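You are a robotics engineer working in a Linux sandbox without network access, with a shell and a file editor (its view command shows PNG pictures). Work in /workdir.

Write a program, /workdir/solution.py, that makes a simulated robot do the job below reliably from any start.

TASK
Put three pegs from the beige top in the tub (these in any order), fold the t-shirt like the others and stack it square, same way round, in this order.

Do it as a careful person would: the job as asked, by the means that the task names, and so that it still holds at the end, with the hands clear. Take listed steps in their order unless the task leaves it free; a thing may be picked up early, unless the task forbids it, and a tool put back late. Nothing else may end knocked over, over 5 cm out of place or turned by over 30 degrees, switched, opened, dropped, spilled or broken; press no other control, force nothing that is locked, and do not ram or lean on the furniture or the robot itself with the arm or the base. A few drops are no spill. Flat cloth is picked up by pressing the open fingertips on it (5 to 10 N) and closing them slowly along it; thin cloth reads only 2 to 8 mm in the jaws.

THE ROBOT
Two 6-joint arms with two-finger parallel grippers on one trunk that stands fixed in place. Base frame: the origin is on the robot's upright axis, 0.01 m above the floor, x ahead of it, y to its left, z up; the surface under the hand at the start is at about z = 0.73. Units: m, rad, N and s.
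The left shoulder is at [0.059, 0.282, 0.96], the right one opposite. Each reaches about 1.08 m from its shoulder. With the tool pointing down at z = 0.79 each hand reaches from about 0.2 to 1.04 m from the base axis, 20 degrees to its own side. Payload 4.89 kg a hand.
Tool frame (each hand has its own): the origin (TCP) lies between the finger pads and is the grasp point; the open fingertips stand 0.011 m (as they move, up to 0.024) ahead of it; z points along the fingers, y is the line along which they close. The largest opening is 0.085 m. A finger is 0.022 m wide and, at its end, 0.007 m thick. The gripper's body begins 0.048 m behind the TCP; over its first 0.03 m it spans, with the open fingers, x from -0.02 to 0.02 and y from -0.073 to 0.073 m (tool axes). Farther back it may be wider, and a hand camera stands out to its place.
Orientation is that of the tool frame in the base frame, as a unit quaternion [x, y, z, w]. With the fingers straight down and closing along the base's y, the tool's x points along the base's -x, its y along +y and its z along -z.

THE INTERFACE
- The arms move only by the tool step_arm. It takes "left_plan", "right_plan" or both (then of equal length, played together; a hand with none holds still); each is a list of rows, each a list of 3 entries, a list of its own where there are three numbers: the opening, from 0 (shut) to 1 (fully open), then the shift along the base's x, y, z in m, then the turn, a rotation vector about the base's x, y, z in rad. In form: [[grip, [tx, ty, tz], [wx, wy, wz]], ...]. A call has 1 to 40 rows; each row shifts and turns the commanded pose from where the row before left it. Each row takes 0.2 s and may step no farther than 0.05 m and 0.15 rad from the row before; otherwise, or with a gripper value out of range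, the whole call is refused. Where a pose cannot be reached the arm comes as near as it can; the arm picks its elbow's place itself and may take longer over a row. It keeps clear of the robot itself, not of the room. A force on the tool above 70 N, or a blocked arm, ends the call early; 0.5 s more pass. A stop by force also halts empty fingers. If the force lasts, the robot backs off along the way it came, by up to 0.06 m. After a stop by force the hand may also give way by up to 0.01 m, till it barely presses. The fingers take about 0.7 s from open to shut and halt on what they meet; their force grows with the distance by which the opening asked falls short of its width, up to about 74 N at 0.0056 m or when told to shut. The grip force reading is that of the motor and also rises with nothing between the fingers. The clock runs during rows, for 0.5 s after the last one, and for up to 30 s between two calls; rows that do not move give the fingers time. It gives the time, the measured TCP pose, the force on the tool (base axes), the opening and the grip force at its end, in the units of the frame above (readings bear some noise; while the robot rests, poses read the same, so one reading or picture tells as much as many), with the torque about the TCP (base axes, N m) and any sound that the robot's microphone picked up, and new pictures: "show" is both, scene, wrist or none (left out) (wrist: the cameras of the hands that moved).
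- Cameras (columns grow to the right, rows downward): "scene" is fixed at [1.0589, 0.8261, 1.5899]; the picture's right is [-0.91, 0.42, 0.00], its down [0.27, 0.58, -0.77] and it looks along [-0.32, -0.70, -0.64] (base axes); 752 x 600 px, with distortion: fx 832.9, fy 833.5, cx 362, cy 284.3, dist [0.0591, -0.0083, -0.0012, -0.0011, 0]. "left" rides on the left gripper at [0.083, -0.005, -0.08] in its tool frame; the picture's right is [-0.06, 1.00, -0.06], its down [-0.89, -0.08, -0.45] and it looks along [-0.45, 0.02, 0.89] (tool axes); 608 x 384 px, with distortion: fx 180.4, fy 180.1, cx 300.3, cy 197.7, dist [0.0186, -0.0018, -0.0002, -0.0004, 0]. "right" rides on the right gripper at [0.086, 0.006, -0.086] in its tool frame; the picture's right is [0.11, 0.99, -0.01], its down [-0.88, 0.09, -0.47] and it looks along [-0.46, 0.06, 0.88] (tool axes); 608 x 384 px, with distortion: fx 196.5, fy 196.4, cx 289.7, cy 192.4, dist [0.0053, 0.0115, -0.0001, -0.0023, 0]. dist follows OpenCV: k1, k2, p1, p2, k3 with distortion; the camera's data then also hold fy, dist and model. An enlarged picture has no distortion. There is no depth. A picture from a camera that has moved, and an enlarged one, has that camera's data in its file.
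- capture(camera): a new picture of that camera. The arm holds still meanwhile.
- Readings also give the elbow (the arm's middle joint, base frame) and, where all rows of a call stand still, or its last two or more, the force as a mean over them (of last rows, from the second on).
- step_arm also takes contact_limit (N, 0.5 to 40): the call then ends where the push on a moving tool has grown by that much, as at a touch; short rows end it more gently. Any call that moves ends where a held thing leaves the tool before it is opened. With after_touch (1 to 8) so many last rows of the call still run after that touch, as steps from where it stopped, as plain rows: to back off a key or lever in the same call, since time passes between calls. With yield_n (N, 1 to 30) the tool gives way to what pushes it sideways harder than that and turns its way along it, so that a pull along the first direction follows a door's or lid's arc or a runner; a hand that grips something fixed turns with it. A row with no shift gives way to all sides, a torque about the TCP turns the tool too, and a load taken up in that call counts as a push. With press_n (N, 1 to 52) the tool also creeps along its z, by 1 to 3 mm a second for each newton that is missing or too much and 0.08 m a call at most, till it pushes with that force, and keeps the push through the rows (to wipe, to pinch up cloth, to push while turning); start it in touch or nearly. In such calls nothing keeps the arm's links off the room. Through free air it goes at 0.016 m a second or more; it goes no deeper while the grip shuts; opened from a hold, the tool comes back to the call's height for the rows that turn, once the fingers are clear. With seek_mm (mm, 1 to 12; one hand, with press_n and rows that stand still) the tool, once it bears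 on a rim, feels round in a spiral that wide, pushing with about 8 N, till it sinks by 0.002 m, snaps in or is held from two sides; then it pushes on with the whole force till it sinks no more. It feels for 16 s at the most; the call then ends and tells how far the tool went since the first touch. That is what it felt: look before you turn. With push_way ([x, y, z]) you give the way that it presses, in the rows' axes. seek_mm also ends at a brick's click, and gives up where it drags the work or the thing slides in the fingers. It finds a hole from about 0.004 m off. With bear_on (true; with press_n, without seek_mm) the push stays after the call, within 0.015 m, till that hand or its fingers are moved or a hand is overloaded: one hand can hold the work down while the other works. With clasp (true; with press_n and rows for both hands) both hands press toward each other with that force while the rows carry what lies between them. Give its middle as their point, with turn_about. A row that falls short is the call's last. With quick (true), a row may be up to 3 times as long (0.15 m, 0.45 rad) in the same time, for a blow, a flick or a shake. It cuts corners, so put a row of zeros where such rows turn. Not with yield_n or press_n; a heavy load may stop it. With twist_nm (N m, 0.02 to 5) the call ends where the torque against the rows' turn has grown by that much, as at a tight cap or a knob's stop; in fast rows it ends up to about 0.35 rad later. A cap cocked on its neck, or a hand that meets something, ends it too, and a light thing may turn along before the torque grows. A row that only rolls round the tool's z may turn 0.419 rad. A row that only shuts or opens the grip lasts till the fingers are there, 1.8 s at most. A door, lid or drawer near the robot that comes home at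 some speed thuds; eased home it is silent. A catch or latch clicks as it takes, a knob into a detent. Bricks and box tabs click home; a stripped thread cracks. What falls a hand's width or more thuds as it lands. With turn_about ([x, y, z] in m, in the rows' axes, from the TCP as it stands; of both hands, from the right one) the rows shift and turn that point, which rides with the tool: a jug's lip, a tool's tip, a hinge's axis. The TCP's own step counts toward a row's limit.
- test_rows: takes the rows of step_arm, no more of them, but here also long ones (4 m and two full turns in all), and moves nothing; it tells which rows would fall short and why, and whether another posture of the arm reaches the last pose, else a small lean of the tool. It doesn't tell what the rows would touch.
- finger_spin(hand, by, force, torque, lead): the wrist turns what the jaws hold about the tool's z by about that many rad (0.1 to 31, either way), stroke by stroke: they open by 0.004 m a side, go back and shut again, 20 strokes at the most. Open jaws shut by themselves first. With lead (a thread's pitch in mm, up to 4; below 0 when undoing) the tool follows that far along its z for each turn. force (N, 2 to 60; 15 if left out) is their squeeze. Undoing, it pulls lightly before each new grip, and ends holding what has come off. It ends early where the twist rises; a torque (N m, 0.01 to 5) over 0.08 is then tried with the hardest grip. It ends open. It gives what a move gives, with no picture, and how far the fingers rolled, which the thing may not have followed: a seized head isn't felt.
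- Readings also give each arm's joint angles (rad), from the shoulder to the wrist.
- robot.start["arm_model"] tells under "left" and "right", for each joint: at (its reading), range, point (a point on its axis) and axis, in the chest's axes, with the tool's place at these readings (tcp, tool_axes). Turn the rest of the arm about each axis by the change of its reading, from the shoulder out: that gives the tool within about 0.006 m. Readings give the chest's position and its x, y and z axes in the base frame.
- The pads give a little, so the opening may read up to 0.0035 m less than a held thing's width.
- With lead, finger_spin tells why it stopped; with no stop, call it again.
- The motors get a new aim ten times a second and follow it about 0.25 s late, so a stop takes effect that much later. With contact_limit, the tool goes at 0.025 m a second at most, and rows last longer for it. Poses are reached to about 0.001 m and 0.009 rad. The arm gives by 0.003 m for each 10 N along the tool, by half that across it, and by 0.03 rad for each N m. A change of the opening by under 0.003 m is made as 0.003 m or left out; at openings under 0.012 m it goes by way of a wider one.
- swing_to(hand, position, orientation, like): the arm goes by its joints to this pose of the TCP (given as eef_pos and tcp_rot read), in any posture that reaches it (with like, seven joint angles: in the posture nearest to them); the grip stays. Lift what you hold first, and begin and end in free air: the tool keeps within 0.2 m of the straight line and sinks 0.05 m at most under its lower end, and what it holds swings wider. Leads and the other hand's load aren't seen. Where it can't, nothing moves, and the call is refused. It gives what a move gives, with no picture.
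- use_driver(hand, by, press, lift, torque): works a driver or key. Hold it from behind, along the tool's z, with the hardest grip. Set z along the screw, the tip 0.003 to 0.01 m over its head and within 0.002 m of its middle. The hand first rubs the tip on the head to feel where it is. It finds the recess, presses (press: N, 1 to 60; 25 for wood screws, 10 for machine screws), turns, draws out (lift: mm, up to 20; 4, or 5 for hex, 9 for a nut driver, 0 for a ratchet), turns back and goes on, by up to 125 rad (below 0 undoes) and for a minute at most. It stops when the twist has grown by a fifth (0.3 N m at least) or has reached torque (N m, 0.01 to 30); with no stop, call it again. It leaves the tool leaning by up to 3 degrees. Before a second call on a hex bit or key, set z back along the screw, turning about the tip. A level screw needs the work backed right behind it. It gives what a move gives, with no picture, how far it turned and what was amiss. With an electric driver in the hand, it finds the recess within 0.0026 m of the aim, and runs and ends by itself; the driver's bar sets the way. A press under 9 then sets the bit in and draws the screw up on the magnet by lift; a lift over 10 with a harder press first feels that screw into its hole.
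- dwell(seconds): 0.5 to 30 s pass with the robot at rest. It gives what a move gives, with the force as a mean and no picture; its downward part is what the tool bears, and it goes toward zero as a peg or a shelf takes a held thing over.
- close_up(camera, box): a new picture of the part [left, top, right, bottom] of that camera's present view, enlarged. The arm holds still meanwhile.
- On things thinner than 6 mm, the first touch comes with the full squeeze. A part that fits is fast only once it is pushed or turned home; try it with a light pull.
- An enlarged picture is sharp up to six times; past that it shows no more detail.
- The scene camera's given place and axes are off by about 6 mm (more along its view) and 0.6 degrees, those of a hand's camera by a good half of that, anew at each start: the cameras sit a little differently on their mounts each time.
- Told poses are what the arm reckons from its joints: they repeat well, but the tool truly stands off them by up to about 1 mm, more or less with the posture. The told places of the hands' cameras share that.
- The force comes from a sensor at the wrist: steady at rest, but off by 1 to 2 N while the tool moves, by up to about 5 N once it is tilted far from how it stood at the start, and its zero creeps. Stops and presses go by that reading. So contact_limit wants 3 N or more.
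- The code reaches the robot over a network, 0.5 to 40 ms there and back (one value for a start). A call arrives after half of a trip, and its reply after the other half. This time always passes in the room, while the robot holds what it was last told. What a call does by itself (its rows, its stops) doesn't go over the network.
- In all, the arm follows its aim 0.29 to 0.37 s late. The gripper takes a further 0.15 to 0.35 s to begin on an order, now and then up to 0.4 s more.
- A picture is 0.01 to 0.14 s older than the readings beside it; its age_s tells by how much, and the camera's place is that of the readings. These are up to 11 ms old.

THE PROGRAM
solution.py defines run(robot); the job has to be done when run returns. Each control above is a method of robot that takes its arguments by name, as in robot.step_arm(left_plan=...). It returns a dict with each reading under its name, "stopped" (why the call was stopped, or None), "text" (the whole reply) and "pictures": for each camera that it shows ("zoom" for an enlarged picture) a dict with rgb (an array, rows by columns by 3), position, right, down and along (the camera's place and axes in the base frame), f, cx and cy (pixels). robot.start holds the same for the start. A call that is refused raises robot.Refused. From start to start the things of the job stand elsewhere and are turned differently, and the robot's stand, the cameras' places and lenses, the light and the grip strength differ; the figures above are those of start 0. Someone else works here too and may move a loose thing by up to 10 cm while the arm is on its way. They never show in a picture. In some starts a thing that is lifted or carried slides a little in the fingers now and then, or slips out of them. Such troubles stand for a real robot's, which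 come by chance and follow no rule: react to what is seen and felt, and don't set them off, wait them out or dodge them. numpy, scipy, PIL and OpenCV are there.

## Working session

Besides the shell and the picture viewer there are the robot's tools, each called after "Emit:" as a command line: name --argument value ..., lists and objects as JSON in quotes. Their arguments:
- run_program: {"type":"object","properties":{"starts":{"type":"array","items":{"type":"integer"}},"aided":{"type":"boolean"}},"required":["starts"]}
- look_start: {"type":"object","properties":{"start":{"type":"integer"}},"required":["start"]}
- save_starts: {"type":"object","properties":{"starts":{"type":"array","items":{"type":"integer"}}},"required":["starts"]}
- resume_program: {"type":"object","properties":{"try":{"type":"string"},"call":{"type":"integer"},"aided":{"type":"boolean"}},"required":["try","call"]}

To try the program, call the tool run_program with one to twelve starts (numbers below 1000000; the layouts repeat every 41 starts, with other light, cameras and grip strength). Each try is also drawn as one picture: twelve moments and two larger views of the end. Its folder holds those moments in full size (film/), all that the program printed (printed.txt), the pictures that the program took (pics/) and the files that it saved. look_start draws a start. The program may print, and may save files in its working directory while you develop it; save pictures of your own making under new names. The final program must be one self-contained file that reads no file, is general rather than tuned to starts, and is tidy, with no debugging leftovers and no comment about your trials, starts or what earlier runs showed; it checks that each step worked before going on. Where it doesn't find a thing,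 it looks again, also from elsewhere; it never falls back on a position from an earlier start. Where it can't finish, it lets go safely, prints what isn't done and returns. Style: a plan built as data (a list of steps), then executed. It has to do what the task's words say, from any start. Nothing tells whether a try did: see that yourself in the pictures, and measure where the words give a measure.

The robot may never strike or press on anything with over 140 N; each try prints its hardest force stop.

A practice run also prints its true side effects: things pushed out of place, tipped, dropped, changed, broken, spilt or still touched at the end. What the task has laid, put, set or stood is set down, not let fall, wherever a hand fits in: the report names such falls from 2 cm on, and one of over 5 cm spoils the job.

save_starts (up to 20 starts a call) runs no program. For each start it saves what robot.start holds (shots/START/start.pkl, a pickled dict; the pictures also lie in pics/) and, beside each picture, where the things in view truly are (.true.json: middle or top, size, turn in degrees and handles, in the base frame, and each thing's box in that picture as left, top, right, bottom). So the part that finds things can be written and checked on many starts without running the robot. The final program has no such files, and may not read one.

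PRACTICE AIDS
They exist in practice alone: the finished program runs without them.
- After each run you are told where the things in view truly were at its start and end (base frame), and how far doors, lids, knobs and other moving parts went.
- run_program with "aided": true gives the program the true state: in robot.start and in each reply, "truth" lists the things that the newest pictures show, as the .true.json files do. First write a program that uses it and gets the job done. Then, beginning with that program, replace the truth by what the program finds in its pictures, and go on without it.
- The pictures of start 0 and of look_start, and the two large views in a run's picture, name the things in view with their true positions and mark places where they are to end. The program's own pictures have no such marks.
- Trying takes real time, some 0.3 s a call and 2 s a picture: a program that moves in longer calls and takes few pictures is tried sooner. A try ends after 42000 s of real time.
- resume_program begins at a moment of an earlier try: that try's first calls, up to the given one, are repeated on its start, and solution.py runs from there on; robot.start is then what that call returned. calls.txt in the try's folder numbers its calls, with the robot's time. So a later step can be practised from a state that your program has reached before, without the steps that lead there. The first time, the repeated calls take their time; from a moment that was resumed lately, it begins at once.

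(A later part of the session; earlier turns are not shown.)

```bash
cd /workdir && wc -l src/*.py && cat src/a_geom.py && cat build.py && cat dev/hooks.py && cat dev/ed.py
```

```text
  157 src/a_geom.py
  343 src/b_see.py
  164 src/c_arms.py
  639 src/d_job.py
 1303 total
"""Pegs into the tub, then the t-shirt folded like those on the pile and stacked on it.

The shirt lies face up, so it is first turned over by drawing it across the table's near
edge.  Its sides are folded onto its back, its hem is folded up to the collar, and the
packet is taken by its fold and laid on the pile, which brings the front to the top again.

A pose is [x, y, z, yaw, lean_x, lean_y]: the place of the shut fingertips, the hand's turn
about the vertical, and the way (length: the angle) that the fingers point off straight down.
"""
from collections import namedtuple
from itertools import combinations, product

import cv2
import numpy as np
from scipy import ndimage, optimize
from scipy.spatial.transform import Rotation

HANDS = ("left", "right")
SIDE = {"left": 1, "right": -1}
OTHER = {"left": "right", "right": "left"}
OPEN = 0.085        # widest gap of the jaws
FINGER = 0.022      # width of a finger
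TIP = 0.023         # nearly shut fingertips stand this far ahead of the TCP
ROW_TIME, ROW_TURN, MOST_ROWS = 0.2, 0.145, 40
UPPER_ARM = 0.425
WALL_MARGIN = 0.057  # least distance of the arm's joints from the table's end by the wall
STRETCH = 0.803     # most that is asked of upper arm and forearm together
DOWN = Rotation.from_quat([0, 1, 0, 0])


class Trouble(Exception):
    """A step cannot be finished."""


# ---------------------------------------------------------------- geometry

def heading(angle):
    return np.array([np.cos(angle), np.sin(angle)])


def bearing(vector):
    return float(np.arctan2(vector[1], vector[0]))


def length(vector):
    return float(np.linalg.norm(vector))


def nearest_turn(angle, to, period=np.pi):
    """The angle, shifted by whole periods to lie nearest to another."""
    return to + (angle - to + period / 2) % period - period / 2


class Frame:
    """Axes on the table: u ahead, v to the left of it."""

    def __init__(self, origin, yaw):
        self.origin, self.yaw = np.array(origin[:2], float), float(yaw)
        self.u, self.v = heading(yaw), heading(yaw + np.pi / 2)

    def at(self, u, v):
        return self.origin + np.multiply.outer(u, self.u) + np.multiply.outer(v, self.v)

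    def world(self, points):
        points = np.asarray(points)
        return self.at(points[..., 0], points[..., 1])

    def local(self, points):
        return (np.asarray(points) - self.origin) @ np.array([self.u, self.v]).T

    def moved(self, u, v=0.0, turn=0.0):
        return Frame(self.at(u, v), self.yaw + turn)

    def box(self, u0, u1, v0, v1):
        return self.world([(u0, v0), (u1, v0), (u1, v1), (u0, v1)])


class Box(namedtuple("Box", "frame length width")):
    """A rectangle about its frame's origin, its length along u."""

    def corners(self, margin=0.0):
        u, v = self.length / 2 + margin, self.width / 2 + margin
        return self.frame.box(-u, u, -v, v)

    def border(self):
        return np.linspace(self.corners(), np.roll(self.corners(), 1, 0), 12).reshape(-1, 2)


def make_pose(xy, z, yaw, lean=(0.0, 0.0)):
    return np.array([xy[0], xy[1], z, yaw, lean[0], lean[1]], float)


def shifted(pose, xy=(0.0, 0.0), z=0.0):
    return pose + [xy[0], xy[1], z, 0, 0, 0]


def attitude(pose):
    lean = Rotation.from_rotvec([pose[5], -pose[4], 0])
    return lean * Rotation.from_rotvec([0, 0, pose[3]]) * DOWN


def fingers_of(pose):
    return attitude(pose).apply([0, 0, 1])


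def tcp_of(pose):
    return pose[:3] - TIP * fingers_of(pose)


def skimming(pose, gap, z):
    """The pose with the lowest corner of the fingertips at height z."""
    across, closing, _ = np.abs(attitude(pose).as_matrix()[2])
    return shifted(pose, z=z - pose[2] + FINGER / 2 * across + (gap / 2 + 0.007) * closing)


def pose_of(tcp, rotation):
    fingers = rotation.apply([0, 0, 1])
    lean = heading(bearing(fingers)) * np.arctan2(length(fingers[:2]), -fingers[2])
    upright = Rotation.from_rotvec([-lean[1], lean[0], 0]) * rotation
    tip = tcp + TIP * fingers
    return make_pose(tip, tip[2], bearing(upright.apply([-1, 0, 0])), lean)


def shoulder(hand):
    return np.array([0.06, SIDE[hand] * 0.42, 0.96])


def arm_shape(hand, tip, fingers):
    """The arm's pan, and how far out and up its forearm ends, for one or many fingertip places."""
    wrist = tip - (0.242 + TIP) * fingers - shoulder(hand)
    radius = np.maximum(np.hypot(wrist[..., 0], wrist[..., 1]), 0.14)
    pan = np.arctan2(wrist[..., 1], wrist[..., 0]) + SIDE[hand] * np.arcsin(0.133 / radius)
    link = np.cross(fingers, np.stack([-np.sin(pan), np.cos(pan), 0 * pan], -1))
    joint = wrist - 0.1 * link / np.linalg.norm(link, axis=-1, keepdims=True)
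    return pan, joint[..., 0] * np.cos(pan) + joint[..., 1] * np.sin(pan), joint[..., 2]


def stretch(hand, tip, fingers):
    return np.hypot(*arm_shape(hand, tip, fingers)[1:])


def pose_stretch(hand, pose):
    return float(stretch(hand, pose[:3], fingers_of(pose)))


def reaches(hand, pose):
    return pose_stretch(hand, pose) <= STRETCH


def leaned(hand, pose, way=None, most=0.8, span=STRETCH):
    """The pose with the fingers leaning outward (or along way) as far as reach calls for."""
    outward = heading(bearing(pose[:3] - shoulder(hand)))
    way = outward if way is None else way * np.sign(way @ outward)
    pose = pose.copy()
    while pose_stretch(hand, pose) > span and (length(pose[4:]) < most or pose[4:] @ way < 0):
        pose[4:] += 0.02 * way
    return pose
import sys,pickle,glob
# build.py final | build.py "variants dict by start" [snap] [extra files]
src=''.join(open(f).read() for f in sorted(glob.glob('/workdir/src/*.py')))
if sys.argv[1]!='final':
    V=eval(sys.argv[1]); V2={pickle.load(open(f'/workdir/shots/{i}/start.pkl','rb'))['pictures']['scene']['f']:v for i,v in V.items()}
    assert len(V2)==len(V)
    src+=f'\nVARIANTS={V2!r}\nSNAP={len(sys.argv)>2 and sys.argv[2]=="1"}\n'+open('/workdir/dev/hooks.py').read()+''.join(open(f).read() for f in sys.argv[3:])
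open('/workdir/solution.py','w').write(src); compile(src,'solution.py','exec')


# ---- development hooks
import time as _time, pickle as _pickle, sys as _sys, traceback as _tb
_run = run
class _Spy:
    def __init__(s, robot):
        s.r = robot; s.start = robot.start; s.Refused = robot.Refused; s.n = 0; s.t0 = _time.time(); s.log = open('log.txt', 'w', buffering=1); s.truth = None; s.k = 0
    def note(s, *a):
        import re; print(re.sub(r'(\d\.\d{4})\d+', r'\1', ' '.join(map(str, a)).replace('np.float64', '')), file=s.log)
    def where(s):
        return '/'.join(f.name for f in _tb.extract_stack() if hasattr(Job, f.name) and f.name not in ('travel', '__init__'))
    def __getattr__(s, name):
        def call(**k):
            w = s.where()
            cloth = name == 'step_arm' and not w.startswith(('survey', 'stow')) and 'look' not in w and w and (any(0 < k[p][-1][0] < .2 or k[p][-1][0] == 0 for p in k if p.endswith('_plan')))
            L = getattr(s.r, name)(**k); s.n += 1
            if L.get('truth'): s.truth = L['truth']
            if name == 'step_arm':
                s.note(f"[{s.n}] {w} t={L['clock']:.1f} w={_time.time()-s.t0:.0f}", *[f"| {h[0]} {L[h+'_eef_pos']} F{L[h+'_contact_force']} g{L[h+'_finger_gap']} {L[h+'_grip_force']}" for h in HANDS if h+'_plan' in k], (L['stopped'] or '')[:150])
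                if SNAP and not w.startswith(('survey', 'stow')) and 'look' not in w and any(k[p][-1][0] == 0 and L[p[:-5]+'_finger_gap'] > .0005 for p in k if p.endswith('_plan')):
                    p = s.r.capture(camera='scene')['pictures']['scene']; s.n += 1
                    cv2.imwrite(f's{s.n:03d}_{w.split("/")[0]}.jpg', p['rgb'][:, :, ::-1])
            return L
        return call
_view = Job.view
def _view2(self, hand, points, height, zoom=True):
    v = _view(self, hand, points, height, zoom); s = self.arms.robot
    im = v.rgb[:, :, ::-1].copy(); im[~v.seen] //= 2
    name = f'v{s.n:03d}_{s.where().split("/")[0]}'
    cv2.imwrite(name + '.jpg', im, [1, 93])
    _pickle.dump(dict(corner=v.corner, z=v.z, eye=v.eye, hand=hand, truth=s.truth, err={h: self.arms.mounts[h].error for h in HANDS}, z0=self.z,
        **{k: (f.origin, f.yaw) for k, f in (('table', self.table), ('back', self.lie), ('pile', self.pile and self.pile.frame), ('tub', self.tub and self.tub.frame)) if f}), open(name + '.pkl', 'wb'))
    s.note('   view', name, hand, np.round(v.eye, 3))
    return v
Job.view = _view2
def run(robot):
    spy = _Spy(robot)
    K.update(VARIANTS.get(robot.start['pictures'].get('scene',{}).get('f'), {})) if 'K' in globals() else 0
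    globals()['note'] = spy.note
    jobs = []; init = Job.__init__
    def init2(self, r): init(self, r); jobs.append(self)
    Job.__init__ = init2
    try: _run(spy)
    finally:
        j = jobs[0]
        spy.note('z', j.z, 'table', j.table and (j.table.origin, j.table.yaw), 'pile', j.pile and (j.pile.frame.origin, j.pile.frame.yaw, j.pile[1:]), 'err', {h: np.round(j.arms.mounts[h].error*1000, 1) for h in HANDS})
def sub(f,a,b):
    s=open(f).read(); assert s.count(a)==1,(f,a,s.count(a)); open(f,'w').write(s.replace(a,b))
def between(f,a,b,new):
    s=open(f).read(); i=s.index(a); j=s.index(b,i) if b else len(s); open(f,'w').write(s[:i]+new+s[j:])
G,S,A,J=['/workdir/src/'+n for n in ('a_geom.py','b_see.py','c_arms.py','d_job.py')]
```

```bash
cd /workdir && sed -n 1,420p src/b_see.py
```

```text
# ---------------------------------------------------------------- seeing

# Half outline of the flat shirt: u runs from the collar's points to the hem.
SHIRT_LENGTH = 0.358
HALF_BODY = 0.135
CUFF_TOP, CUFF_BOTTOM = np.array([0.095, 0.218]), np.array([0.168, 0.173])
HALF_OUTLINE = np.array([(0.013, 0.0), (0.011, 0.03), (0.0, 0.048), (0.012, 0.064), CUFF_TOP,
                         CUFF_BOTTOM, (0.153, HALF_BODY), (SHIRT_LENGTH, HALF_BODY)])
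OUTLINE = np.vstack([HALF_OUTLINE, HALF_OUTLINE[:0:-1] * [1, -1]])


def camera_axes(picture):
    return np.array([picture["right"], picture["down"], picture["along"]])


def rays_to(picture, xy, z):
    points = np.concatenate([xy, np.full(xy.shape[:-1] + (1,), z)], -1)
    return (points - picture["position"]) @ camera_axes(picture).T


def land(picture, rays, z):
    ways, eye = rays @ camera_axes(picture), picture["position"]
    return eye[:2] + ways[:, :2] * (z - eye[2]) / ways[:, 2:]


def match_views(one, other):
    """Places of the same corners in two top views."""
    usable = one.on_table & other.on_table & ~(one.yellow | one.blue)
    usable = one.morph(usable, cv2.MORPH_ERODE, 0.04).astype(np.uint8)
    greys = [np.clip(170 * np.exp(view.light), 0, 255).astype(np.uint8) for view in (one, other)]
    greys = [np.where(one.on_table & other.on_table, grey, np.uint8(170)) for grey in greys]
    seeds = cv2.goodFeaturesToTrack(greys[0], 80, 0.12, 8, mask=usable, blockSize=7)
    if seeds is None:
        return np.zeros((0, 2)), np.zeros((0, 2))
    moved, found, _ = cv2.calcOpticalFlowPyrLK(*greys, seeds, None, winSize=(21, 21), maxLevel=3)
    good = (found[:, 0] > 0) & (np.linalg.norm(moved - seeds, axis=-1)[:, 0] * one.cell < 0.02)
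    return tuple(one.corner + one.cell * cells[good, 0, ::-1] for cells in (seeds, moved))


class Mount:
    """A hand camera as it sits on the tool."""

    def __init__(self, picture, tcp, rotation):
        back = rotation.inv()
        self.place = back.apply(picture["position"] - tcp)
        self.axes = back.apply([picture["right"], picture["down"], picture["along"]])
        self.lens = {key: picture[key] for key in ("f", "fy", "cx", "cy")}
        self.rows, self.columns = picture["rgb"].shape[:2]
        to_tips = np.array([0.014, 0, 0.026]) - self.place
        self.off_fingers = self.axes @ [to_tips[2], 0, -to_tips[0]]
        self.error = np.zeros(6)

    def corrected(self, picture, error=None):
        """The picture with the camera's shift and turn on its bracket taken out."""
        error = self.error if error is None else error
        axes = camera_axes(picture)
        right, down, along = Rotation.from_rotvec(error[3:]).as_matrix() @ axes
        return dict(picture, position=picture["position"] + error[:3] @ axes,
                    right=right, down=down, along=along)

    def calibrate(self, pictures, centre, z, table):
        """Finds the error that makes several pictures of flat things agree."""
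        for _ in range(2):
            shots = [self.corrected(picture) for picture in pictures]
            views = [TopView(shot, self, centre, z, 0.2, table=table) for shot in shots]
            matches = []
            for a, b in combinations(range(len(views)), 2):
                places = match_views(views[a], views[b])
                matches.append([(pictures[i], rays_to(shots[i], xy, z)) for i, xy in zip((a, b), places)])

            def misfit(error):
                gaps = [error / ([0.004] * 3 + [0.007] * 3)]
                for pair in matches:
                    one, other = (land(self.corrected(p, error), rays, z) for p, rays in pair)
                    gaps.append((one - other).ravel() / 0.001)
                return np.concatenate(gaps)

            self.error = optimize.least_squares(misfit, self.error, loss="soft_l1", x_scale=0.003).x
        if length(self.error[:3]) > 0.025 or length(self.error[3:]) > 0.04:
            self.error = np.zeros(6)

    def shows(self, rays, margin):
        """Which rays (camera axes) are in the picture and clear of the fingers."""
        depth = np.maximum(rays[..., 2], 1e-6)
        column = self.lens["cx"] + self.lens["f"] * rays[..., 0] / depth
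        row = self.lens["cy"] + self.lens["fy"] * rays[..., 1] / depth
        return ((column > margin) & (column < self.columns - margin) & (row > margin)
                & (row < self.rows - margin) & (rays @ self.off_fingers > 0))


class TopView:
    """A hand camera's picture laid out on a level plane, with its colours sorted."""

    def __init__(self, picture, mount, centre, z, half=0.35, cell=0.001, table=None):
        self.cell, self.z, self.eye = cell, z, picture["position"]
        self.corner = np.asarray(centre[:2]) - half
        count = int(2 * half / cell)
        self.xy = self.corner + cell * np.stack(np.indices((count, count)), -1)
        rays = rays_to(picture, self.xy, z)
        column, row = self._pixels(picture, rays)
        rows, columns = picture["rgb"].shape[:2]
        self.seen = (mount.shows(rays, -30) & (column > 1) & (column < columns - 2)
                     & (row > 1) & (row < rows - 2))
        self.rgb = cv2.remap(picture["rgb"], column, row, cv2.INTER_CUBIC)
        self.log = np.log(cv2.GaussianBlur(self.rgb.astype(np.float32), (0, 0), 0.8) + 4)
        self.on_table = self.seen & (table.local(self.xy)[..., 0] > 0 if table
                                     else self.xy[..., 0] > 0.68)
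        self._sort_colours()

    @staticmethod
    def _pixels(picture, rays):
        depth = np.maximum(rays[..., 2], 0.02)
        x, y = rays[..., 0] / depth, rays[..., 1] / depth
        k1, k2, p1, p2, k3 = picture.get("dist", np.zeros(5))
        r2 = x * x + y * y
        radial = 1 + r2 * (k1 + r2 * (k2 + r2 * k3))
        x, y = (x * radial + 2 * p1 * x * y + p2 * (r2 + 2 * x * x),
                y * radial + p1 * (r2 + 2 * y * y) + 2 * p2 * x * y)
        column = picture["cx"] + picture["f"] * x
        row = picture["cy"] + picture.get("fy", picture["f"]) * y
        return column.clip(-9, 9e3).astype(np.float32), row.clip(-9, 9e3).astype(np.float32)

    def _sort_colours(self):
        """Colours are taken relative to the table's, which cancels the camera's cast."""
        light = self.log[..., 1]
        warm, cool = self.log[..., 0] - light, self.log[..., 2] - light
        plain = self.on_table & (np.abs(warm - 0.1) < 0.3) & (np.abs(cool + 0.2) < 0.35)
        plain = plain if plain.sum() > 50 else np.ones_like(plain)
        plain &= light > np.percentile(light[plain], 90) - 0.5
        self.warm, self.cool, self.light = (c - np.median(c[plain]) for c in (warm, cool, light))
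        self.red = self.seen & (self.warm > 0.28) & (self.cool > -0.08)
        self.blue = self.seen & (self.cool - self.warm > 0.42) & (self.warm < -0.1) & (self.light > -1.5)
        self.yellow = self.seen & (self.cool < -0.5) & (self.light > -0.8)

    def disc(self, diameter):
        size = int(diameter / self.cell) | 1
        return cv2.getStructuringElement(cv2.MORPH_ELLIPSE, (size, size))

    def morph(self, mask, operation, diameter):
        return cv2.morphologyEx(mask.astype(np.uint8), operation, self.disc(diameter)) > 0

    def area(self, mask):
        return float(mask.sum()) * self.cell ** 2

    def largest(self, mask, least_area):
        labels, count = ndimage.label(mask)
        if count:
            blob = labels == 1 + np.argmax(np.bincount(labels.ravel())[1:])
            if self.area(blob) >= least_area:
                return ndimage.binary_fill_holes(blob)
        return None

    def whole(self, blob):
        """Whether the picture shows the blob with table all round it."""
        if blob is None or blob[[0, -1]].any() or blob[:, [0, -1]].any():
            return False
        return not (self.morph(blob, cv2.MORPH_DILATE, 0.006) & ~self.seen).any()

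    def outline(self, blob):
        contours, _ = cv2.findContours(blob.astype(np.uint8), cv2.RETR_EXTERNAL, cv2.CHAIN_APPROX_NONE)
        return self.corner + self.cell * max(contours, key=len)[:, 0, ::-1]

    def inside(self, polygon):
        mask = np.zeros(self.seen.shape, np.uint8)
        cells = np.round((polygon - self.corner) / self.cell).astype(np.int32)
        return cv2.fillPoly(mask, [cells[:, ::-1].copy()], 1) > 0

    def sample(self, image, points):
        cells = np.moveaxis((np.asarray(points) - self.corner) / self.cell, -1, 0)
        return ndimage.map_coordinates(image.astype(np.float32), cells, order=1)

    def shirt(self):
        """The shirt's red cloth together with the white stripes between."""
        red = self.morph(self.red, cv2.MORPH_OPEN, 0.004)
        return self.largest(self.morph(red, cv2.MORPH_CLOSE, 0.018), 0.008)

    def pile(self):
        return self.largest(self.morph(self.blue & self.on_table, cv2.MORPH_OPEN, 0.006), 0.008)

    def tub(self):
        """The hull of the yellow, since pegs may hide parts of it."""
        yellow = self.morph(self.yellow & self.on_table, cv2.MORPH_OPEN, 0.006)
        if self.area(yellow) < 0.002:
            return None
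        yellow &= self.cool < 0.7 * np.median(self.cool[yellow])
        blob = self.largest(self.morph(yellow, cv2.MORPH_OPEN, 0.004), 0.002)
        return None if blob is None else self.hull(blob)

    def hull(self, blob):
        corners = cv2.convexHull(np.argwhere(blob).astype(np.int32))[:, 0]
        return self.inside(self.corner + self.cell * corners)


def fit_box(points, yaw):
    """The smallest rectangle round the points, its u axis the one nearest to yaw."""
    angle = cv2.minAreaRect((points * 1000).astype(np.float32))[2]
    axes = Frame((0, 0), nearest_turn(np.radians(angle), yaw, np.pi / 2))
    return bounding_box(points, axes.yaw)


def bounding_box(points, yaw):
    axes = Frame((0, 0), yaw)
    low, high = axes.local(points).min(0), axes.local(points).max(0)
    return Box(Frame(axes.world((low + high) / 2), yaw), *(high - low))


def find_bars(view, wood, where):
    """Peg-shaped bars in a map of how wooden each cell looks (0 to 1), best first."""
    wood = np.where(where, wood, 0).astype(np.float32)
    reach = int(0.04 / view.cell)
    offsets = view.cell * (np.stack(np.indices((2 * reach + 1,) * 2), -1) - reach)
    yaws = np.radians(np.arange(0, 180, 10))
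    scores = []
    for yaw in yaws:
        along, across = np.abs(np.moveaxis(Frame((0, 0), yaw).local(offsets), -1, 0))
        core = (along < 0.033) & (across < 0.0055)
        flanks = (along < 0.033) & (across > 0.008) & (across < 0.013)
        scores.append(cv2.filter2D(wood, -1, core / core.sum() - 0.5 * flanks / flanks.sum()))
    best, which = np.max(scores, 0), np.argmax(scores, 0)
    bars = []
    while best.max() > 0.33:
        cell = np.unravel_index(best.argmax(), best.shape)
        frame = Frame(view.xy[cell], yaws[which[cell]])
        best[cell] = 0
        for _ in range(3):
            local = frame.local(view.xy)
            body = (np.abs(local) < [0.048, 0.011]).all(-1) & (wood > 0.4)
            if body.sum() < 20:
                break
            points = view.xy[body]
            frame = Frame(points.mean(0), bearing(np.linalg.eigh(np.cov(points.T))[1][:, 1]))
            ends = np.percentile(frame.local(points)[:, 0], [0.5, 99.5])
            frame = Frame(frame.at(ends.mean(), 0), frame.yaw)
        else:
            if 0.05 < ends[1] - ends[0] < 0.09:
                bars.append(frame)
        best[(np.abs(frame.local(view.xy)) < [0.05, 0.011]).all(-1)] = 0
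    return bars


def find_table_edge(view, guess, depth, turns):
    """The plainest straight step of colour behind a frame whose u points onto the table."""
    along = np.arange(-0.25, 0.25, 0.005)
    back = np.arange(-depth, 0.0, 0.002)
    cloth = view.morph(view.red, cv2.MORPH_DILATE, 0.012) | view.morph(view.blue & view.on_table, cv2.MORPH_DILATE, 0.04)
    best = (0.0, None)
    for turn in turns:
        frame = guess.moved(0, 0, turn)
        points = frame.at(*np.meshgrid(back, along, indexing="ij"))
        usable = view.sample(view.seen & ~cloth, points) > 0.99
        colour = np.stack([view.sample(c, points) for c in (view.light, 3 * view.warm, 3 * view.cool)], -1)
        step = np.linalg.norm(colour[4:] - colour[:-4], axis=-1)
        score = (np.minimum(step, 0.3) * (usable[4:] & usable[:-4])).mean(1)
        score = ndimage.gaussian_filter1d(score, 1.5)
        if score.max() > best[0]:
            best = (score.max(), frame.moved(back[2 + score.argmax()]))
    return best[1] if best[0] > 0.08 else None


def fit_shirt(view, blob, yaw, lower_only=False):
    """Where the flat shirt's outline best agrees with the blob's; u runs collar to hem."""
    closed = np.vstack([OUTLINE, OUTLINE[:1]])
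    marks = np.vstack([np.linspace(a, b, int(length(b - a) / 0.006) + 1, endpoint=False)
                       for a, b in zip(closed, closed[1:])])
    weight = np.where(marks[:, 0] > 0.17, 1.0, 0.15 if lower_only else 1.0)
    distance = view.cell * (ndimage.distance_transform_edt(blob) - ndimage.distance_transform_edt(~blob))
    distance = distance.astype(np.float32)
    middle = np.array([0.18, 0.0])

    def misfit(state, scale):
        gaps = view.sample(distance, Frame(state, state[2]).world(marks - middle))
        return float(weight @ (gaps ** 2 / (gaps ** 2 + scale ** 2)))

    fits = []
    for turn in (-0.4, -0.2, 0.0, 0.2, 0.4):
        state = np.append(view.xy[blob].mean(0), yaw + turn)
        for scale in (0.02, 0.005):
            simplex = state + np.vstack([np.zeros(3), np.diag([scale, scale, 5 * scale])])
            state = optimize.minimize(misfit, state, (scale,), "Nelder-Mead", options={
                "initial_simplex": simplex, "xatol": 3e-4, "fatol": 0.02}).x
        fits.append((misfit(state, 0.005), tuple(state)))
    state = min(fits)[1]
    return Frame(Frame(state, state[2]).world(-middle), state[2])


def find_pegs(view, tub):
    """The pegs that lie on the table outside the tub."""
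    wood = np.clip((view.warm - view.cool - 0.1) / 0.22, 0, 1) * (view.cool < -0.02)
    solid = view.tub()
    if solid is not None:
        near_tub = view.morph(solid, cv2.MORPH_DILATE, 0.008)
    else:
        patches = view.morph(view.yellow, cv2.MORPH_OPEN, 0.02)
        near_tub = view.inside(tub.corners(0.002)) | view.morph(patches, cv2.MORPH_DILATE, 0.008)
    return find_bars(view, wood, view.on_table & ~near_tub)


def find_springs(view, tub):
    """The pegs in the tub, known by their steel springs, which are as pale as the table."""
    rgb = cv2.GaussianBlur(view.rgb.astype(np.float32), (0, 0), 1.5)
    pale = rgb[..., 2] / (rgb[..., 1] + 1)
    floor = view.inside(tub.corners(-0.014))
    pale -= np.median(pale[view.inside(tub.corners(-0.003)) & ~floor])
    pale = floor * pale / np.median(pale[view.on_table & ~view.yellow])
    springs, least = [], max(0.6, 0.75 * pale.max())
    while pale.max() > least:
        springs.append(view.xy[np.unravel_index(pale.argmax(), pale.shape)])
        pale[view.inside(Frame(springs[-1], tub.frame.yaw).box(-0.009, 0.009, -0.04, 0.04))] = 0
    return np.reshape(springs, (-1, 2))


def spans(edge, stations):
    """Least and greatest v of an outline at each u."""
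    slices = [edge[np.abs(edge[:, 0] - u) < np.abs(edge[:, 0] - u).min() + 0.004, 1] for u in stations]
    return np.array([(v.min(), v.max()) for v in slices])


def fit_folded(points, yaw):
    """The rectangle of a folded garment, laid midway between its long sides."""
    for _ in range(2):
        box = bounding_box(points, yaw)
        stations = box.length * np.linspace(-0.33, 0.33, 12)
        sides = spans(box.frame.local(points), stations)
        slope, offset = np.polyfit(stations, sides.mean(1), 1)
        yaw += slope
    return Box(box.frame.moved(0, offset, slope), box.length, np.ptp(sides, axis=1).mean())


def fit_pile(view, blob):
    """The top shirt of the pile; u runs from its fold to its collar, known by the notch."""
    points = view.outline(blob)
    first = fit_box(points, 0.0).frame.yaw

    def notch(box):
        u, v = box.frame.local(points).T
        tips = [u[(side * v > 0.03) & (side * v < 0.06)].max() for side in (1, -1)]
        return np.mean(tips) - u[np.abs(v) < 0.02].max() + 0.2 * (box.length - box.width)

    rough = max((bounding_box(points, nearest_turn(first + k * np.pi / 2, 0, 2 * np.pi))
                 for k in range(4)), key=notch)
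    return fit_folded(points, rough.frame.yaw)
```

```bash
cd /workdir && cat src/c_arms.py && sed -n 1,290p src/d_job.py
```

```text
# ---------------------------------------------------------------- the arms

class Arms:
    """Moves the hands through poses and takes pictures with their cameras."""

    def __init__(self, robot):
        self.robot, self.reading = robot, robot.start
        self.asked_gap = {hand: min(self.gap(hand), OPEN) for hand in HANDS}
        self.mounts = {hand: Mount(self.raw_picture(hand), *self.tool(hand)) for hand in HANDS}
        self.fence = None       # the table's end by the wall; u points away from the wall

    def tool(self, hand):
        return (np.array(self.reading[hand + "_eef_pos"]),
                Rotation.from_quat(self.reading[hand + "_tcp_rot"]))

    def pose(self, hand):
        return pose_of(*self.tool(hand))

    def gap(self, hand):
        return self.reading[hand + "_finger_gap"]

    def raw_picture(self, hand):
        return self.robot.capture(camera=hand)["pictures"][hand]

    def picture(self, hand, around=None, z=None):
        """What a hand's camera sees, enlarged round some points if they are given."""
        mount = self.mounts[hand]
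        if around is None:
            return mount.corrected(self.raw_picture(hand))
        tcp, rotation = self.tool(hand)
        points = np.column_stack([around, np.full(len(around), z)])
        rays = (rotation.inv().apply(points - tcp) - mount.place) @ mount.axes.T
        pixels = mount.lens["f"] * rays[:, :2] / rays[:, 2:] + [mount.lens["cx"], mount.lens["cy"]]
        full = np.array([mount.columns, mount.rows])
        share = max(((np.ptp(pixels, axis=0) + 24) / full).max(), 0.25)
        if share > 0.85:
            return mount.corrected(self.raw_picture(hand))
        low = np.clip((pixels.min(0) + pixels.max(0) - share * full) / 2, 0, (1 - share) * full)
        box = [int(edge) for edge in (*low, *(low + share * full))]
        return mount.corrected(self.robot.close_up(camera=hand, box=box)["pictures"]["zoom"])

    def _play(self, rows, **options):
        """Plays rows; tells whether a touch that was asked for ended them."""
        self.reading = self.robot.step_arm(**{hand + "_plan": rows[hand] for hand in rows}, **options)
        reason = self.reading["stopped"] or ""
        touched = "as was asked" in reason
        if reason and not touched and "left the tool" not in reason:
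            raise Trouble("an arm met something in its way")
        return touched

    def _row(self, hand, shift=(0, 0, 0), turn=(0, 0, 0)):
        return [float(np.clip(self.asked_gap[hand] / OPEN, 0, 1)),
                [float(x) for x in shift], [float(x) for x in turn]]

    def _rows(self, hand, track):
        return [self._row(hand, tcp_of(b) - tcp_of(a), (attitude(b) * attitude(a).inv()).as_rotvec())
                for a, b in zip(track, track[1:])]

    def clear_of_wall(self, hand, tip, fingers):
        pan, out, _ = arm_shape(hand, tip, fingers)
        outermost = shoulder(hand)[:2] + (np.maximum(out, UPPER_ARM) * heading(pan)).T
        return self.fence is None or self.fence.local(outermost)[..., 0] > WALL_MARGIN

    def can_follow(self, hand, poses):
        if not all(self.clear_of_wall(hand, pose[:3], fingers_of(pose)) for pose in poses):
            return False
        rows = self._rows(hand, [*np.linspace(self.pose(hand), poses[0], 6), *poses[1:]])
        return "fall short" not in self.robot.test_rows(**{hand + "_plan": rows})["text"]

    def follow(self, paths, speed=0.22, gap=None, **options):
        """Takes the hands in step through their poses; tells whether a touch ended the move."""
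        hands, goals = list(paths), np.array(list(zip(*paths.values())))
        if gap is not None:
            self.asked_gap.update({hand: gap for hand in hands})
        while len(goals):
            track, legs = [np.array([self.pose(hand) for hand in hands])], [0]
            for leg, goal in enumerate(goals):
                count = 1 + int(max(max(length(way[:3]) / (speed * ROW_TIME),
                                        (abs(way[3]) + length(way[4:])) / ROW_TURN) for way in goal - track[-1]))
                track.extend(np.linspace(track[-1], goal, count + 1)[1:])
                legs += [leg] * (count - 1) + [leg + 1]
            track = np.array(track[:MOST_ROWS + 1])
            rows = {hand: self._rows(hand, track[:, i]) for i, hand in enumerate(hands)}
            if self._play(rows, **options):
                return True
            off = np.linalg.norm(track[..., :3] - [self.pose(hand)[:3] for hand in hands], axis=-1).max(1)
            if self.reading["stopped"]:     # what was held is gone: the move goes on
                goals = goals[legs[off.argmin()]:]
            elif off[-1] > 0.012:           # a pose is out of reach: on to the next one
                goals = goals[legs[max(off.argmin() - 1, 0)] + 1:]
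            else:
                goals = goals[legs[len(track) - 1]:]
        return False

    def move(self, hand, *poses, **options):
        return self.follow({hand: poses}, **options)

    def set_jaws(self, hands, gap):
        self.asked_gap.update({hand: gap for hand in hands})
        self._play({hand: [self._row(hand)] for hand in hands})

    def press_and_shut(self, hands, force, toward=None):
        """Presses the open fingertips down and shuts them slowly along the cloth.

        With a way given, the finger on that side stays put and the other comes to it.
        """
        rows = {}
        for hand in hands:
            rows[hand] = [self._row(hand)] * 5
            gaps, step = np.linspace(self.asked_gap[hand], 0, int(self.asked_gap[hand] / 0.006) + 2, retstep=True)
            rub = 0.0012 * heading(self.pose(hand)[3])
            for index, gap in enumerate(gaps[1:]):
                self.asked_gap[hand] = gap
                shift = (-1) ** index * rub if toward is None else -step / 2 * toward
                rows[hand].append(self._row(hand, (*shift, 0)))
            rows[hand] += [self._row(hand)] * 4
        self._play(rows, press_n=force, push_way=[0, 0, -1])

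    def travel(self, hand, pose, clear_z, gap=None):
        """Takes one hand to a pose by a way no lower than clear_z, the other standing aside."""
        self.park(OTHER[hand], clear_z)
        return self._hop(hand, pose, clear_z, gap)

    def park(self, hand, clear_z):
        rest = make_pose((0.5, {"left": 0.46, "right": -0.4}[hand]), 1.06, -SIDE[hand] * 0.8)
        if length(self.pose(hand)[:3] - rest[:3]) > 0.02:
            self._hop(hand, rest, clear_z, None)

    def _hop(self, hand, pose, clear_z, gap):
        ends = (self.pose(hand), pose)
        raised = [leaned(hand, shifted(end, z=clear_z - end[2])) for end in ends if end[2] < clear_z - 0.005]
        return self.move(hand, *raised, pose, gap=gap)

    def viewpoint(self, points, z, hands=HANDS, above=None, yaws=None, lowest=0.2):
        """The hand and pose from which all points show, as nearly from above as can be."""
        above = np.mean(points, 0) if above is None else above
        targets = np.column_stack([points, np.full(len(points), z)])
        best = (np.inf, None, None)
        for hand in hands:
            mount = self.mounts[hand]
            toward = Frame(above, bearing(above - shoulder(hand)[:2]))
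            back, aside, height = (grid.ravel() for grid in np.meshgrid(
                np.arange(-0.03, 0.31, 0.03), [-0.05, 0, 0.05], np.arange(lowest, 0.58, 0.035)))
            eyes = np.column_stack([toward.at(-back, aside), z + height])
            price = 2 * np.hypot(back, aside) / height + height
            now = self.pose(hand)
            for yaw, out, over in product(np.radians(np.arange(-120, 121, 30)) if yaws is None else yaws,
                                          (-0.15, 0, 0.15, 0.3, 0.45), (-0.17, 0, 0.17)):
                lean = out * toward.u + over * toward.v
                tool = attitude(make_pose((0, 0), 0, yaw, lean)).as_matrix()
                tips = eyes + tool @ ([0, 0, TIP] - mount.place)
                hidden = ~mount.shows((targets - eyes[:, None]) @ tool @ mount.axes.T, 10)
                cost = (price + 3 * hidden.sum(1) + 0.2 * np.linalg.norm(tips - now[:3], axis=1)
                        + 0.03 * abs(yaw - now[3]) + 0.1 * length(lean))
                cost[~((stretch(hand, tips, tool[:, 2]) < STRETCH - 0.01) & (tips[:, 2] > z + 0.085)
                       & self.clear_of_wall(hand, tips, tool[:, 2]))] = np.inf
                if cost.min() < best[0]:
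                    tip = tips[cost.argmin()]
                    best = (cost.min(), hand, make_pose(tip, tip[2], yaw, lean))
        if best[1] is None:
            raise Trouble("no hand can get a view of the work")
        return best[1:]


# ---------------------------------------------------------------- the job

PEGS = 3
TUB_HEIGHT = 0.03
PILE_HEIGHT = 0.036
HEM_GRIP = HALF_BODY - 0.02     # each hand holds the hem this far from its middle
OVERHANG = 0.046                # the folded shirt is slid this far over the table's edge
SLIDE_OFF = 0.035               # opened fingers slide this far to leave an edge
K = dict(hem_in=0.005, hem_gap=0.03, hem_z=0.016, drag_h=0.2, drag_v=0.08, top_w=0.076, hem_w=0.07, cuff_u=0.135, side_h=0.0, side_v=0.14,
         tilt=0.05, inset=0.014, sh_u=0.016, sh_gap=0.044, sh_dip=0.06, scoop=True, spread=0.002, land=-0.036, land_h=0.035, drop=0.008, off=0.05, fwd=0.003,
         half_h=0.15, skew=0.0, pitch=0.0, nose=0.0, probe=True, comb_h=0.0042, over=0.17, tight=0.009, hem_dip=0.06, side_off=0.045, side_low=0.012, far=0.115)


class Job:
    def __init__(self, robot):
        self.arms = Arms(robot)
        self.z = 0.74           # the table's height, until it has been felt
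        self.table = None       # origin on the near edge, u across the table
        self.shirt_at = None
        self.tub = None
        self.pile = None
        self.lie = None         # the turned shirt: origin at its near end, u along it
        self.packet = None      # the folded shirt

    # ------------------------------------------------------------ looking

    def travel(self, hand, pose, gap=None):
        return self.arms.travel(hand, pose, self.z + 0.09, gap)

    def view(self, hand, points, height, zoom=True):
        z, centre = self.z + height, (points.min(0) + points.max(0)) / 2
        picture = self.arms.picture(hand, points if zoom else None, z)
        half = np.ptp(points, axis=0).max() / 2 + 0.1
        return TopView(picture, self.arms.mounts[hand], centre, z, half, table=self.table)

    def look(self, points, height=0.003, zoom=True, **wishes):
        """A top view of the region round the points, taken from above them."""
        hand, pose = self.arms.viewpoint(points, self.z + height, **wishes)
        self.travel(hand, pose)
        return self.view(hand, points, height, zoom)

    def find(self, thing, points, height=0.003, **wishes):
        """Looks till a thing shows whole: first where it is expected, then round about."""
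        middle = points.mean(0)
        elsewhere = [Frame(middle, 0).box(-0.2, 0.2, y - 0.25, y + 0.25) for y in (0, 0.2, -0.2)]
        for attempt in range(6):
            view = self.look(points, height, zoom=attempt == 0, **wishes)
            blob = getattr(view, thing)()
            if view.whole(blob):
                return view, blob
            wishes = {"hands": wishes.get("hands", HANDS)}
            if blob is not None:
                box = bounding_box(view.xy[blob], 0.0)
                u, v = box.length / 2 + 0.05, box.width / 2 + 0.05
                points = box.frame.box(-u, u, -v, v)
            elif elsewhere:
                points = elsewhere.pop(0)
        raise Trouble(f"the {thing} cannot be seen")

    def find_tub(self, near, **wishes):
        view, blob = self.find("tub", Frame(near, self.table.yaw).box(-0.1, 0.1, -0.1, 0.1), TUB_HEIGHT, **wishes)
        self.tub = fit_box(view.outline(blob), self.tub.frame.yaw if self.tub else self.table.yaw)
        return view

    def find_pile(self, near):
        region = Frame(near, self.table.yaw).box(-0.14, 0.14, -0.14, 0.14)
        self.pile = fit_pile(*self.find("pile", region, PILE_HEIGHT - 0.006, hands=("right",)))

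    def find_edge(self, guess, depth, turns, above):
        for rise in (0.26, 0.34, 0.42):
            view = self.look(guess.box(-depth, 0.02, -0.22, 0.22), 0, zoom=False, above=above, lowest=rise)
            edge = find_table_edge(view, guess, depth, turns)
            if edge:
                return edge
        raise Trouble("the table's edge cannot be seen")

    def survey(self):
        """Finds the table's edges and height, trues the cameras and finds tub and pile."""
        ahead = Frame((0.83, self.arms.pose("right")[1] + 0.08), 0)
        view, blob = self.find("shirt", ahead.box(-0.26, 0.24, -0.3, 0.3))
        self.shirt_at = view.xy[blob].mean(0)
        hem = Frame((view.xy[blob][:, 0].min(), self.shirt_at[1]), 0)
        turns = np.radians(np.arange(-25, 25.1, 0.5))
        self.table = self.find_edge(hem.moved(0.06), 0.2, turns, hem.at(0.04, 0))
        self.feel_table()
        for hand in HANDS:
            self.true_camera(hand)
        self.table = self.find_edge(self.table.moved(0.04), 0.1, turns / 5, self.table.at(0.04, 0))
        self.arms.fence = self.find_edge(self.table.moved(0.25, -0.42, np.pi / 2), 0.3, [0], self.table.at(0.2, -0.2))
        note("fence", self.table.local(self.arms.fence.origin))
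        self.find_pile(self.shirt_at - 0.32 * self.table.v)
        self.find_tub(self.shirt_at + 0.29 * self.table.v)

    def feel_table(self):
        view = self.look(self.table.box(0, 0.2, 0, 0.36), zoom=False)
        bare = view.on_table & (np.abs(view.warm) < 0.12) & (np.abs(view.cool) < 0.12) & (view.light > -0.6)
        room = ndimage.distance_transform_edt(view.morph(bare, cv2.MORPH_CLOSE, 0.003)) * view.cell
        detour = np.linalg.norm(view.xy - self.table.at(0.05, 0.2), axis=-1)
        spot = view.xy[np.unravel_index(np.argmax(np.minimum(room, 0.045) - 0.1 * detour), room.shape)]
        hand, pose = self.handiest(lambda hand: make_pose(spot, self.z + 0.035, 0))
        self.travel(hand, pose, gap=0.0)
        if not self.arms.move(hand, shifted(pose, z=-0.07), speed=0.02, contact_limit=4):
            raise Trouble("the table was not felt")
        self.z = self.arms.pose(hand)[2] - 0.001

    def true_camera(self, hand):
        centre = self.table.at(0.1, 0.08 if hand == "left" else -0.02)
        region = Frame(centre, self.table.yaw).box(-0.07, 0.07, -0.11, 0.11)
        pictures = []
        for yaw, lowest in ((-1.6, 0.24), (-0.5, 0.38), (0.5, 0.2), (1.6, 0.3)):
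            self.travel(*self.arms.viewpoint(region, self.z, (hand,), yaws=[yaw * SIDE[hand]], lowest=lowest))
            pictures.append(self.arms.raw_picture(hand))
        self.arms.mounts[hand].calibrate(pictures, centre, self.z + 0.005, self.table)

    @staticmethod
    def handiest(pose_for):
        """The hand that has to stretch least for its pose, and that pose."""
        return min(((hand, pose_for(hand)) for hand in HANDS), key=lambda pair: pose_stretch(*pair))

    # ------------------------------------------------------------ pegs

    def stow_pegs(self):
        laid = 0
        for _ in range(10):
            inside = find_springs(self.find_tub(self.tub.frame.origin), self.tub)
            note("springs", len(inside), "laid", laid)
            if min(laid, len(inside)) >= PEGS:
                return
            peg = self.loose_peg()
            if peg is None:
                break
            hand = min(HANDS, key=lambda hand: max(length(place - shoulder(hand)[:2])
                                                   for place in (peg.origin, self.tub.frame.origin)))
            taken = self.tub.frame.local(inside)[:, 0]
            slot = max((0.021, 0.0, -0.021), key=lambda u: np.abs(taken - u).min(initial=0.014))
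            if self.take_peg(hand, peg) and self.lay_peg(hand, slot):
                laid += 1
        if peg or max(laid, len(inside)) < PEGS:
            raise Trouble("not all three pegs are in the tub")

    def loose_peg(self):
        """Looks the table over, beginning at the tub, till a peg shows."""
        start = self.table.moved(0, self.table.local(self.tub.frame.origin)[1])
        for u, v in ((0.1, -0.08), (0.1, 0.08), (0.28, -0.14), (0.3, 0.08), (0.1, -0.28), (0.3, -0.32)):
            view = self.look(start.moved(u, v).box(-0.11, 0.11, -0.13, 0.13), 0.008)
            pegs = [peg for peg in find_pegs(view, self.tub) if start.local(peg.origin)[1] < 0.22]
            if pegs:
                return max(pegs, key=lambda peg: length(peg.origin - self.tub.frame.origin))
        return None

    def peg_pose(self, hand, xy, height, yaw):
        yaw = nearest_turn(yaw, -SIDE[hand] * 0.9)
        pose = leaned(hand, make_pose(xy, self.z + 0.06, yaw), heading(yaw), most=0.3)
        pose[2] = self.z + height + FINGER / 2 * np.sin(length(pose[4:]))
        return leaned(hand, pose)

    def take_peg(self, hand, peg):
        for _ in range(3):
            over = leaned(hand, shifted(self.peg_pose(hand, peg.origin, 0, peg.yaw), z=0.09))
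            self.travel(hand, over, gap=0.026)
            view = self.view(hand, peg.box(-0.06, 0.06, -0.08, 0.08), 0.008)
            seen = min(find_pegs(view, self.tub), key=lambda bar: length(bar.origin - peg.origin), default=None)
            if seen is None:
                return False
            peg, strayed = seen, length(seen.origin - peg.origin)
            if strayed < 0.008:
                break
        gap = np.clip(2 * self.jaw_room(peg) - 0.006, 0.019, 0.026)
        if self.jaw_room(peg) < K["tight"] and self.jaw_room(peg.moved(0, 0, np.pi / 2)) > OPEN / 2:
            K["tight"] = 0.009
            self.draw_peg_clear(hand, peg)
            return False
        grasp = self.peg_pose(hand, peg.origin, 0.003, peg.yaw)
        self.shut_on_peg(hand, grasp, gap, 0.007)
        self.arms.move(hand, leaned(hand, shifted(grasp, z=0.042)), speed=0.12)
        return self.holds_peg(hand)

    def jaw_room(self, frame):
        """How far a finger may open along a frame's v before it would land on the tub's rim."""
        u, v = np.abs(frame.local(self.tub.border())).T
        return np.min(v, where=u < FINGER / 2 + 0.002, initial=0.1) - 0.011

    def shut_on_peg(self, hand, grasp, gap, shut):
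        self.arms.move(hand, shifted(grasp, z=0.038), gap=gap)
        self.arms.move(hand, grasp, speed=0.025, contact_limit=6)
        if self.arms.pose(hand)[2] < grasp[2] + 0.005:
            self.arms.set_jaws([hand], shut)

    def draw_peg_clear(self, hand, peg):
        """Takes a peg that lies close along the tub by its ends and draws it away."""
        grasp = self.peg_pose(hand, peg.origin, -0.003, peg.yaw + np.pi / 2)
        self.shut_on_peg(hand, grasp, OPEN, 0.064)
        away = -0.022 * np.sign(peg.local(self.tub.frame.origin)[1]) * peg.v
        self.arms.move(hand, shifted(self.arms.pose(hand), away, 0.001), speed=0.05)
        self.let_go([hand], gap=OPEN)

    def holds_peg(self, hand):
        return 0.0075 < self.arms.gap(hand) < 0.02 and self.arms.reading[hand + "_grip_force"] > 3

    def lay_peg(self, hand, slot):
        """Carries the peg low over the rim and sets it on the tub's floor."""
        for _ in range(4):
            tub = self.tub
            rest = self.peg_pose(hand, tub.frame.at(slot, 0), 0.008, tub.frame.yaw + np.pi / 2)
            over = leaned(hand, shifted(rest, z=0.037))
            self.arms.move(hand, over)
            if not self.holds_peg(hand):
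                return False
            view = self.view(hand, tub.corners(0.04), TUB_HEIGHT, zoom=False)
            yellow = view.morph(view.yellow, cv2.MORPH_OPEN, 0.012)
            within, astray = (view.area(yellow & where) for where in (
                view.inside(tub.corners()), ~view.inside(tub.corners(0.008))))
            note("yellow", within, astray)
            if within > 0.001 and astray < 0.1 * within:
                self.arms.move(hand, rest, speed=0.025, contact_limit=4)
                if self.arms.pose(hand)[2] < rest[2] + 0.015:
                    self.arms.set_jaws([hand], 0.019)
                    self.arms.move(hand, over, speed=0.12)
                    return True
                self.arms.move(hand, over, speed=0.12)
            self.find_tub(tub.frame.origin, hands=(hand,))
        raise Trouble("a peg could not be set in the tub")

    # ------------------------------------------------------------ handling cloth

    def pinch_pose(self, hand, xy, closing, near_yaw=0.0, dip=0.0):
        """Fingertips on the cloth, the jaws closing along a way; dip lowers the hind finger."""
        yaw = nearest_turn(bearing(closing) + np.pi / 2, near_yaw)
        pose = leaned(hand, make_pose(xy, self.z + 0.004, yaw, dip * closing), heading(yaw), span=STRETCH - 0.015)
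        return shifted(pose, z=FINGER / 2 * np.sin(length(pose[4:])))

    def pinch(self, poses, gap, toward=None):
        """Takes up cloth with each hand at its pose; tells whether all hold some."""
        for hand in HANDS:
            if list(poses) != [hand]:
                self.arms.park(hand, self.z + 0.09)
        if len(poses) == 1:
            self.travel(*[(hand, shifted(pose, z=0.025)) for hand, pose in poses.items()][0], gap=gap)
        else:
            self.arms.follow({hand: [leaned(hand, shifted(pose, z=0.08))] for hand, pose in poses.items()}, gap=gap)
        empty = list(poses)
        for force in (6, 8, 10):
            self.arms.follow({hand: [shifted(poses[hand], z=0.006)] for hand in empty})
            self.arms.press_and_shut(empty, force, toward)
            empty = [hand for hand in empty if not self.holds_cloth(hand)]
            if not empty:
                return True
            gap += 0.006
            self.arms.follow({hand: [shifted(self.arms.pose(hand), z=0.025), shifted(poses[hand], z=0.025)]
                              for hand in empty})
            self.arms.set_jaws(empty, gap)
        self.let_go(list(poses))
        return False

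    def holds_cloth(self, *hands):
        return all(0.001 < self.arms.gap(hand) < 0.015 for hand in hands)

    def let_go(self, hands, slide=None, height=0.005, gap=0.018):
        """Opens the jaws and rises, after a slide at some height off the cloth's edge, which uncurls it."""
        self.arms.set_jaws(hands, gap)
        paths = {}
        for hand in hands:
            off = self.arms.pose(hand)
            if slide is not None:
                off = skimming(leaned(hand, shifted(off, slide)), gap, self.z + height)
            paths[hand] = [off, leaned(hand, shifted(off, z=0.06), most=1.0)]
        self.arms.follow(paths, speed=0.12)

    def slide(self, spot, height, shift):
        """Slides the shirt over the table under the open fingertips."""
        hand, _ = self.handiest(lambda hand: make_pose(spot + shift / 2, self.z, 0))
        lean = max((self.pinch_pose(hand, xy, self.lie.v)[4:] for xy in (spot, spot + shift)), key=length)
        over = make_pose(spot, self.z + height, self.lie.yaw, lean)
        self.travel(hand, over, gap=0.07)
        self.arms.move(hand, shifted(over, z=-height - 0.01), speed=0.025, contact_limit=3)
        end = shifted(self.arms.pose(hand), shift)
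        self.arms.move(hand, end, leaned(hand, shifted(end, z=0.06)), speed=0.07)
        self.lie = Frame(self.lie.origin + shift, self.lie.yaw)

    def comb(self, start, end):
        """Draws the fingertips along just above flat cloth, which rolls open a flap lying on it."""
        way = Frame(start, bearing(end - start))
        hand, _ = self.handiest(lambda hand: make_pose((start + end) / 2, self.z, 0))
        first, last = (shifted(self.pinch_pose(hand, xy, way.v), z=K["comb_h"]) for xy in (start, end))
        self.travel(hand, shifted(first, z=0.03), gap=0.012)
        self.arms.move(hand, first, last, leaned(hand, shifted(last, z=0.06)), speed=0.1)

    def room(self, frame, side, near, far):
```

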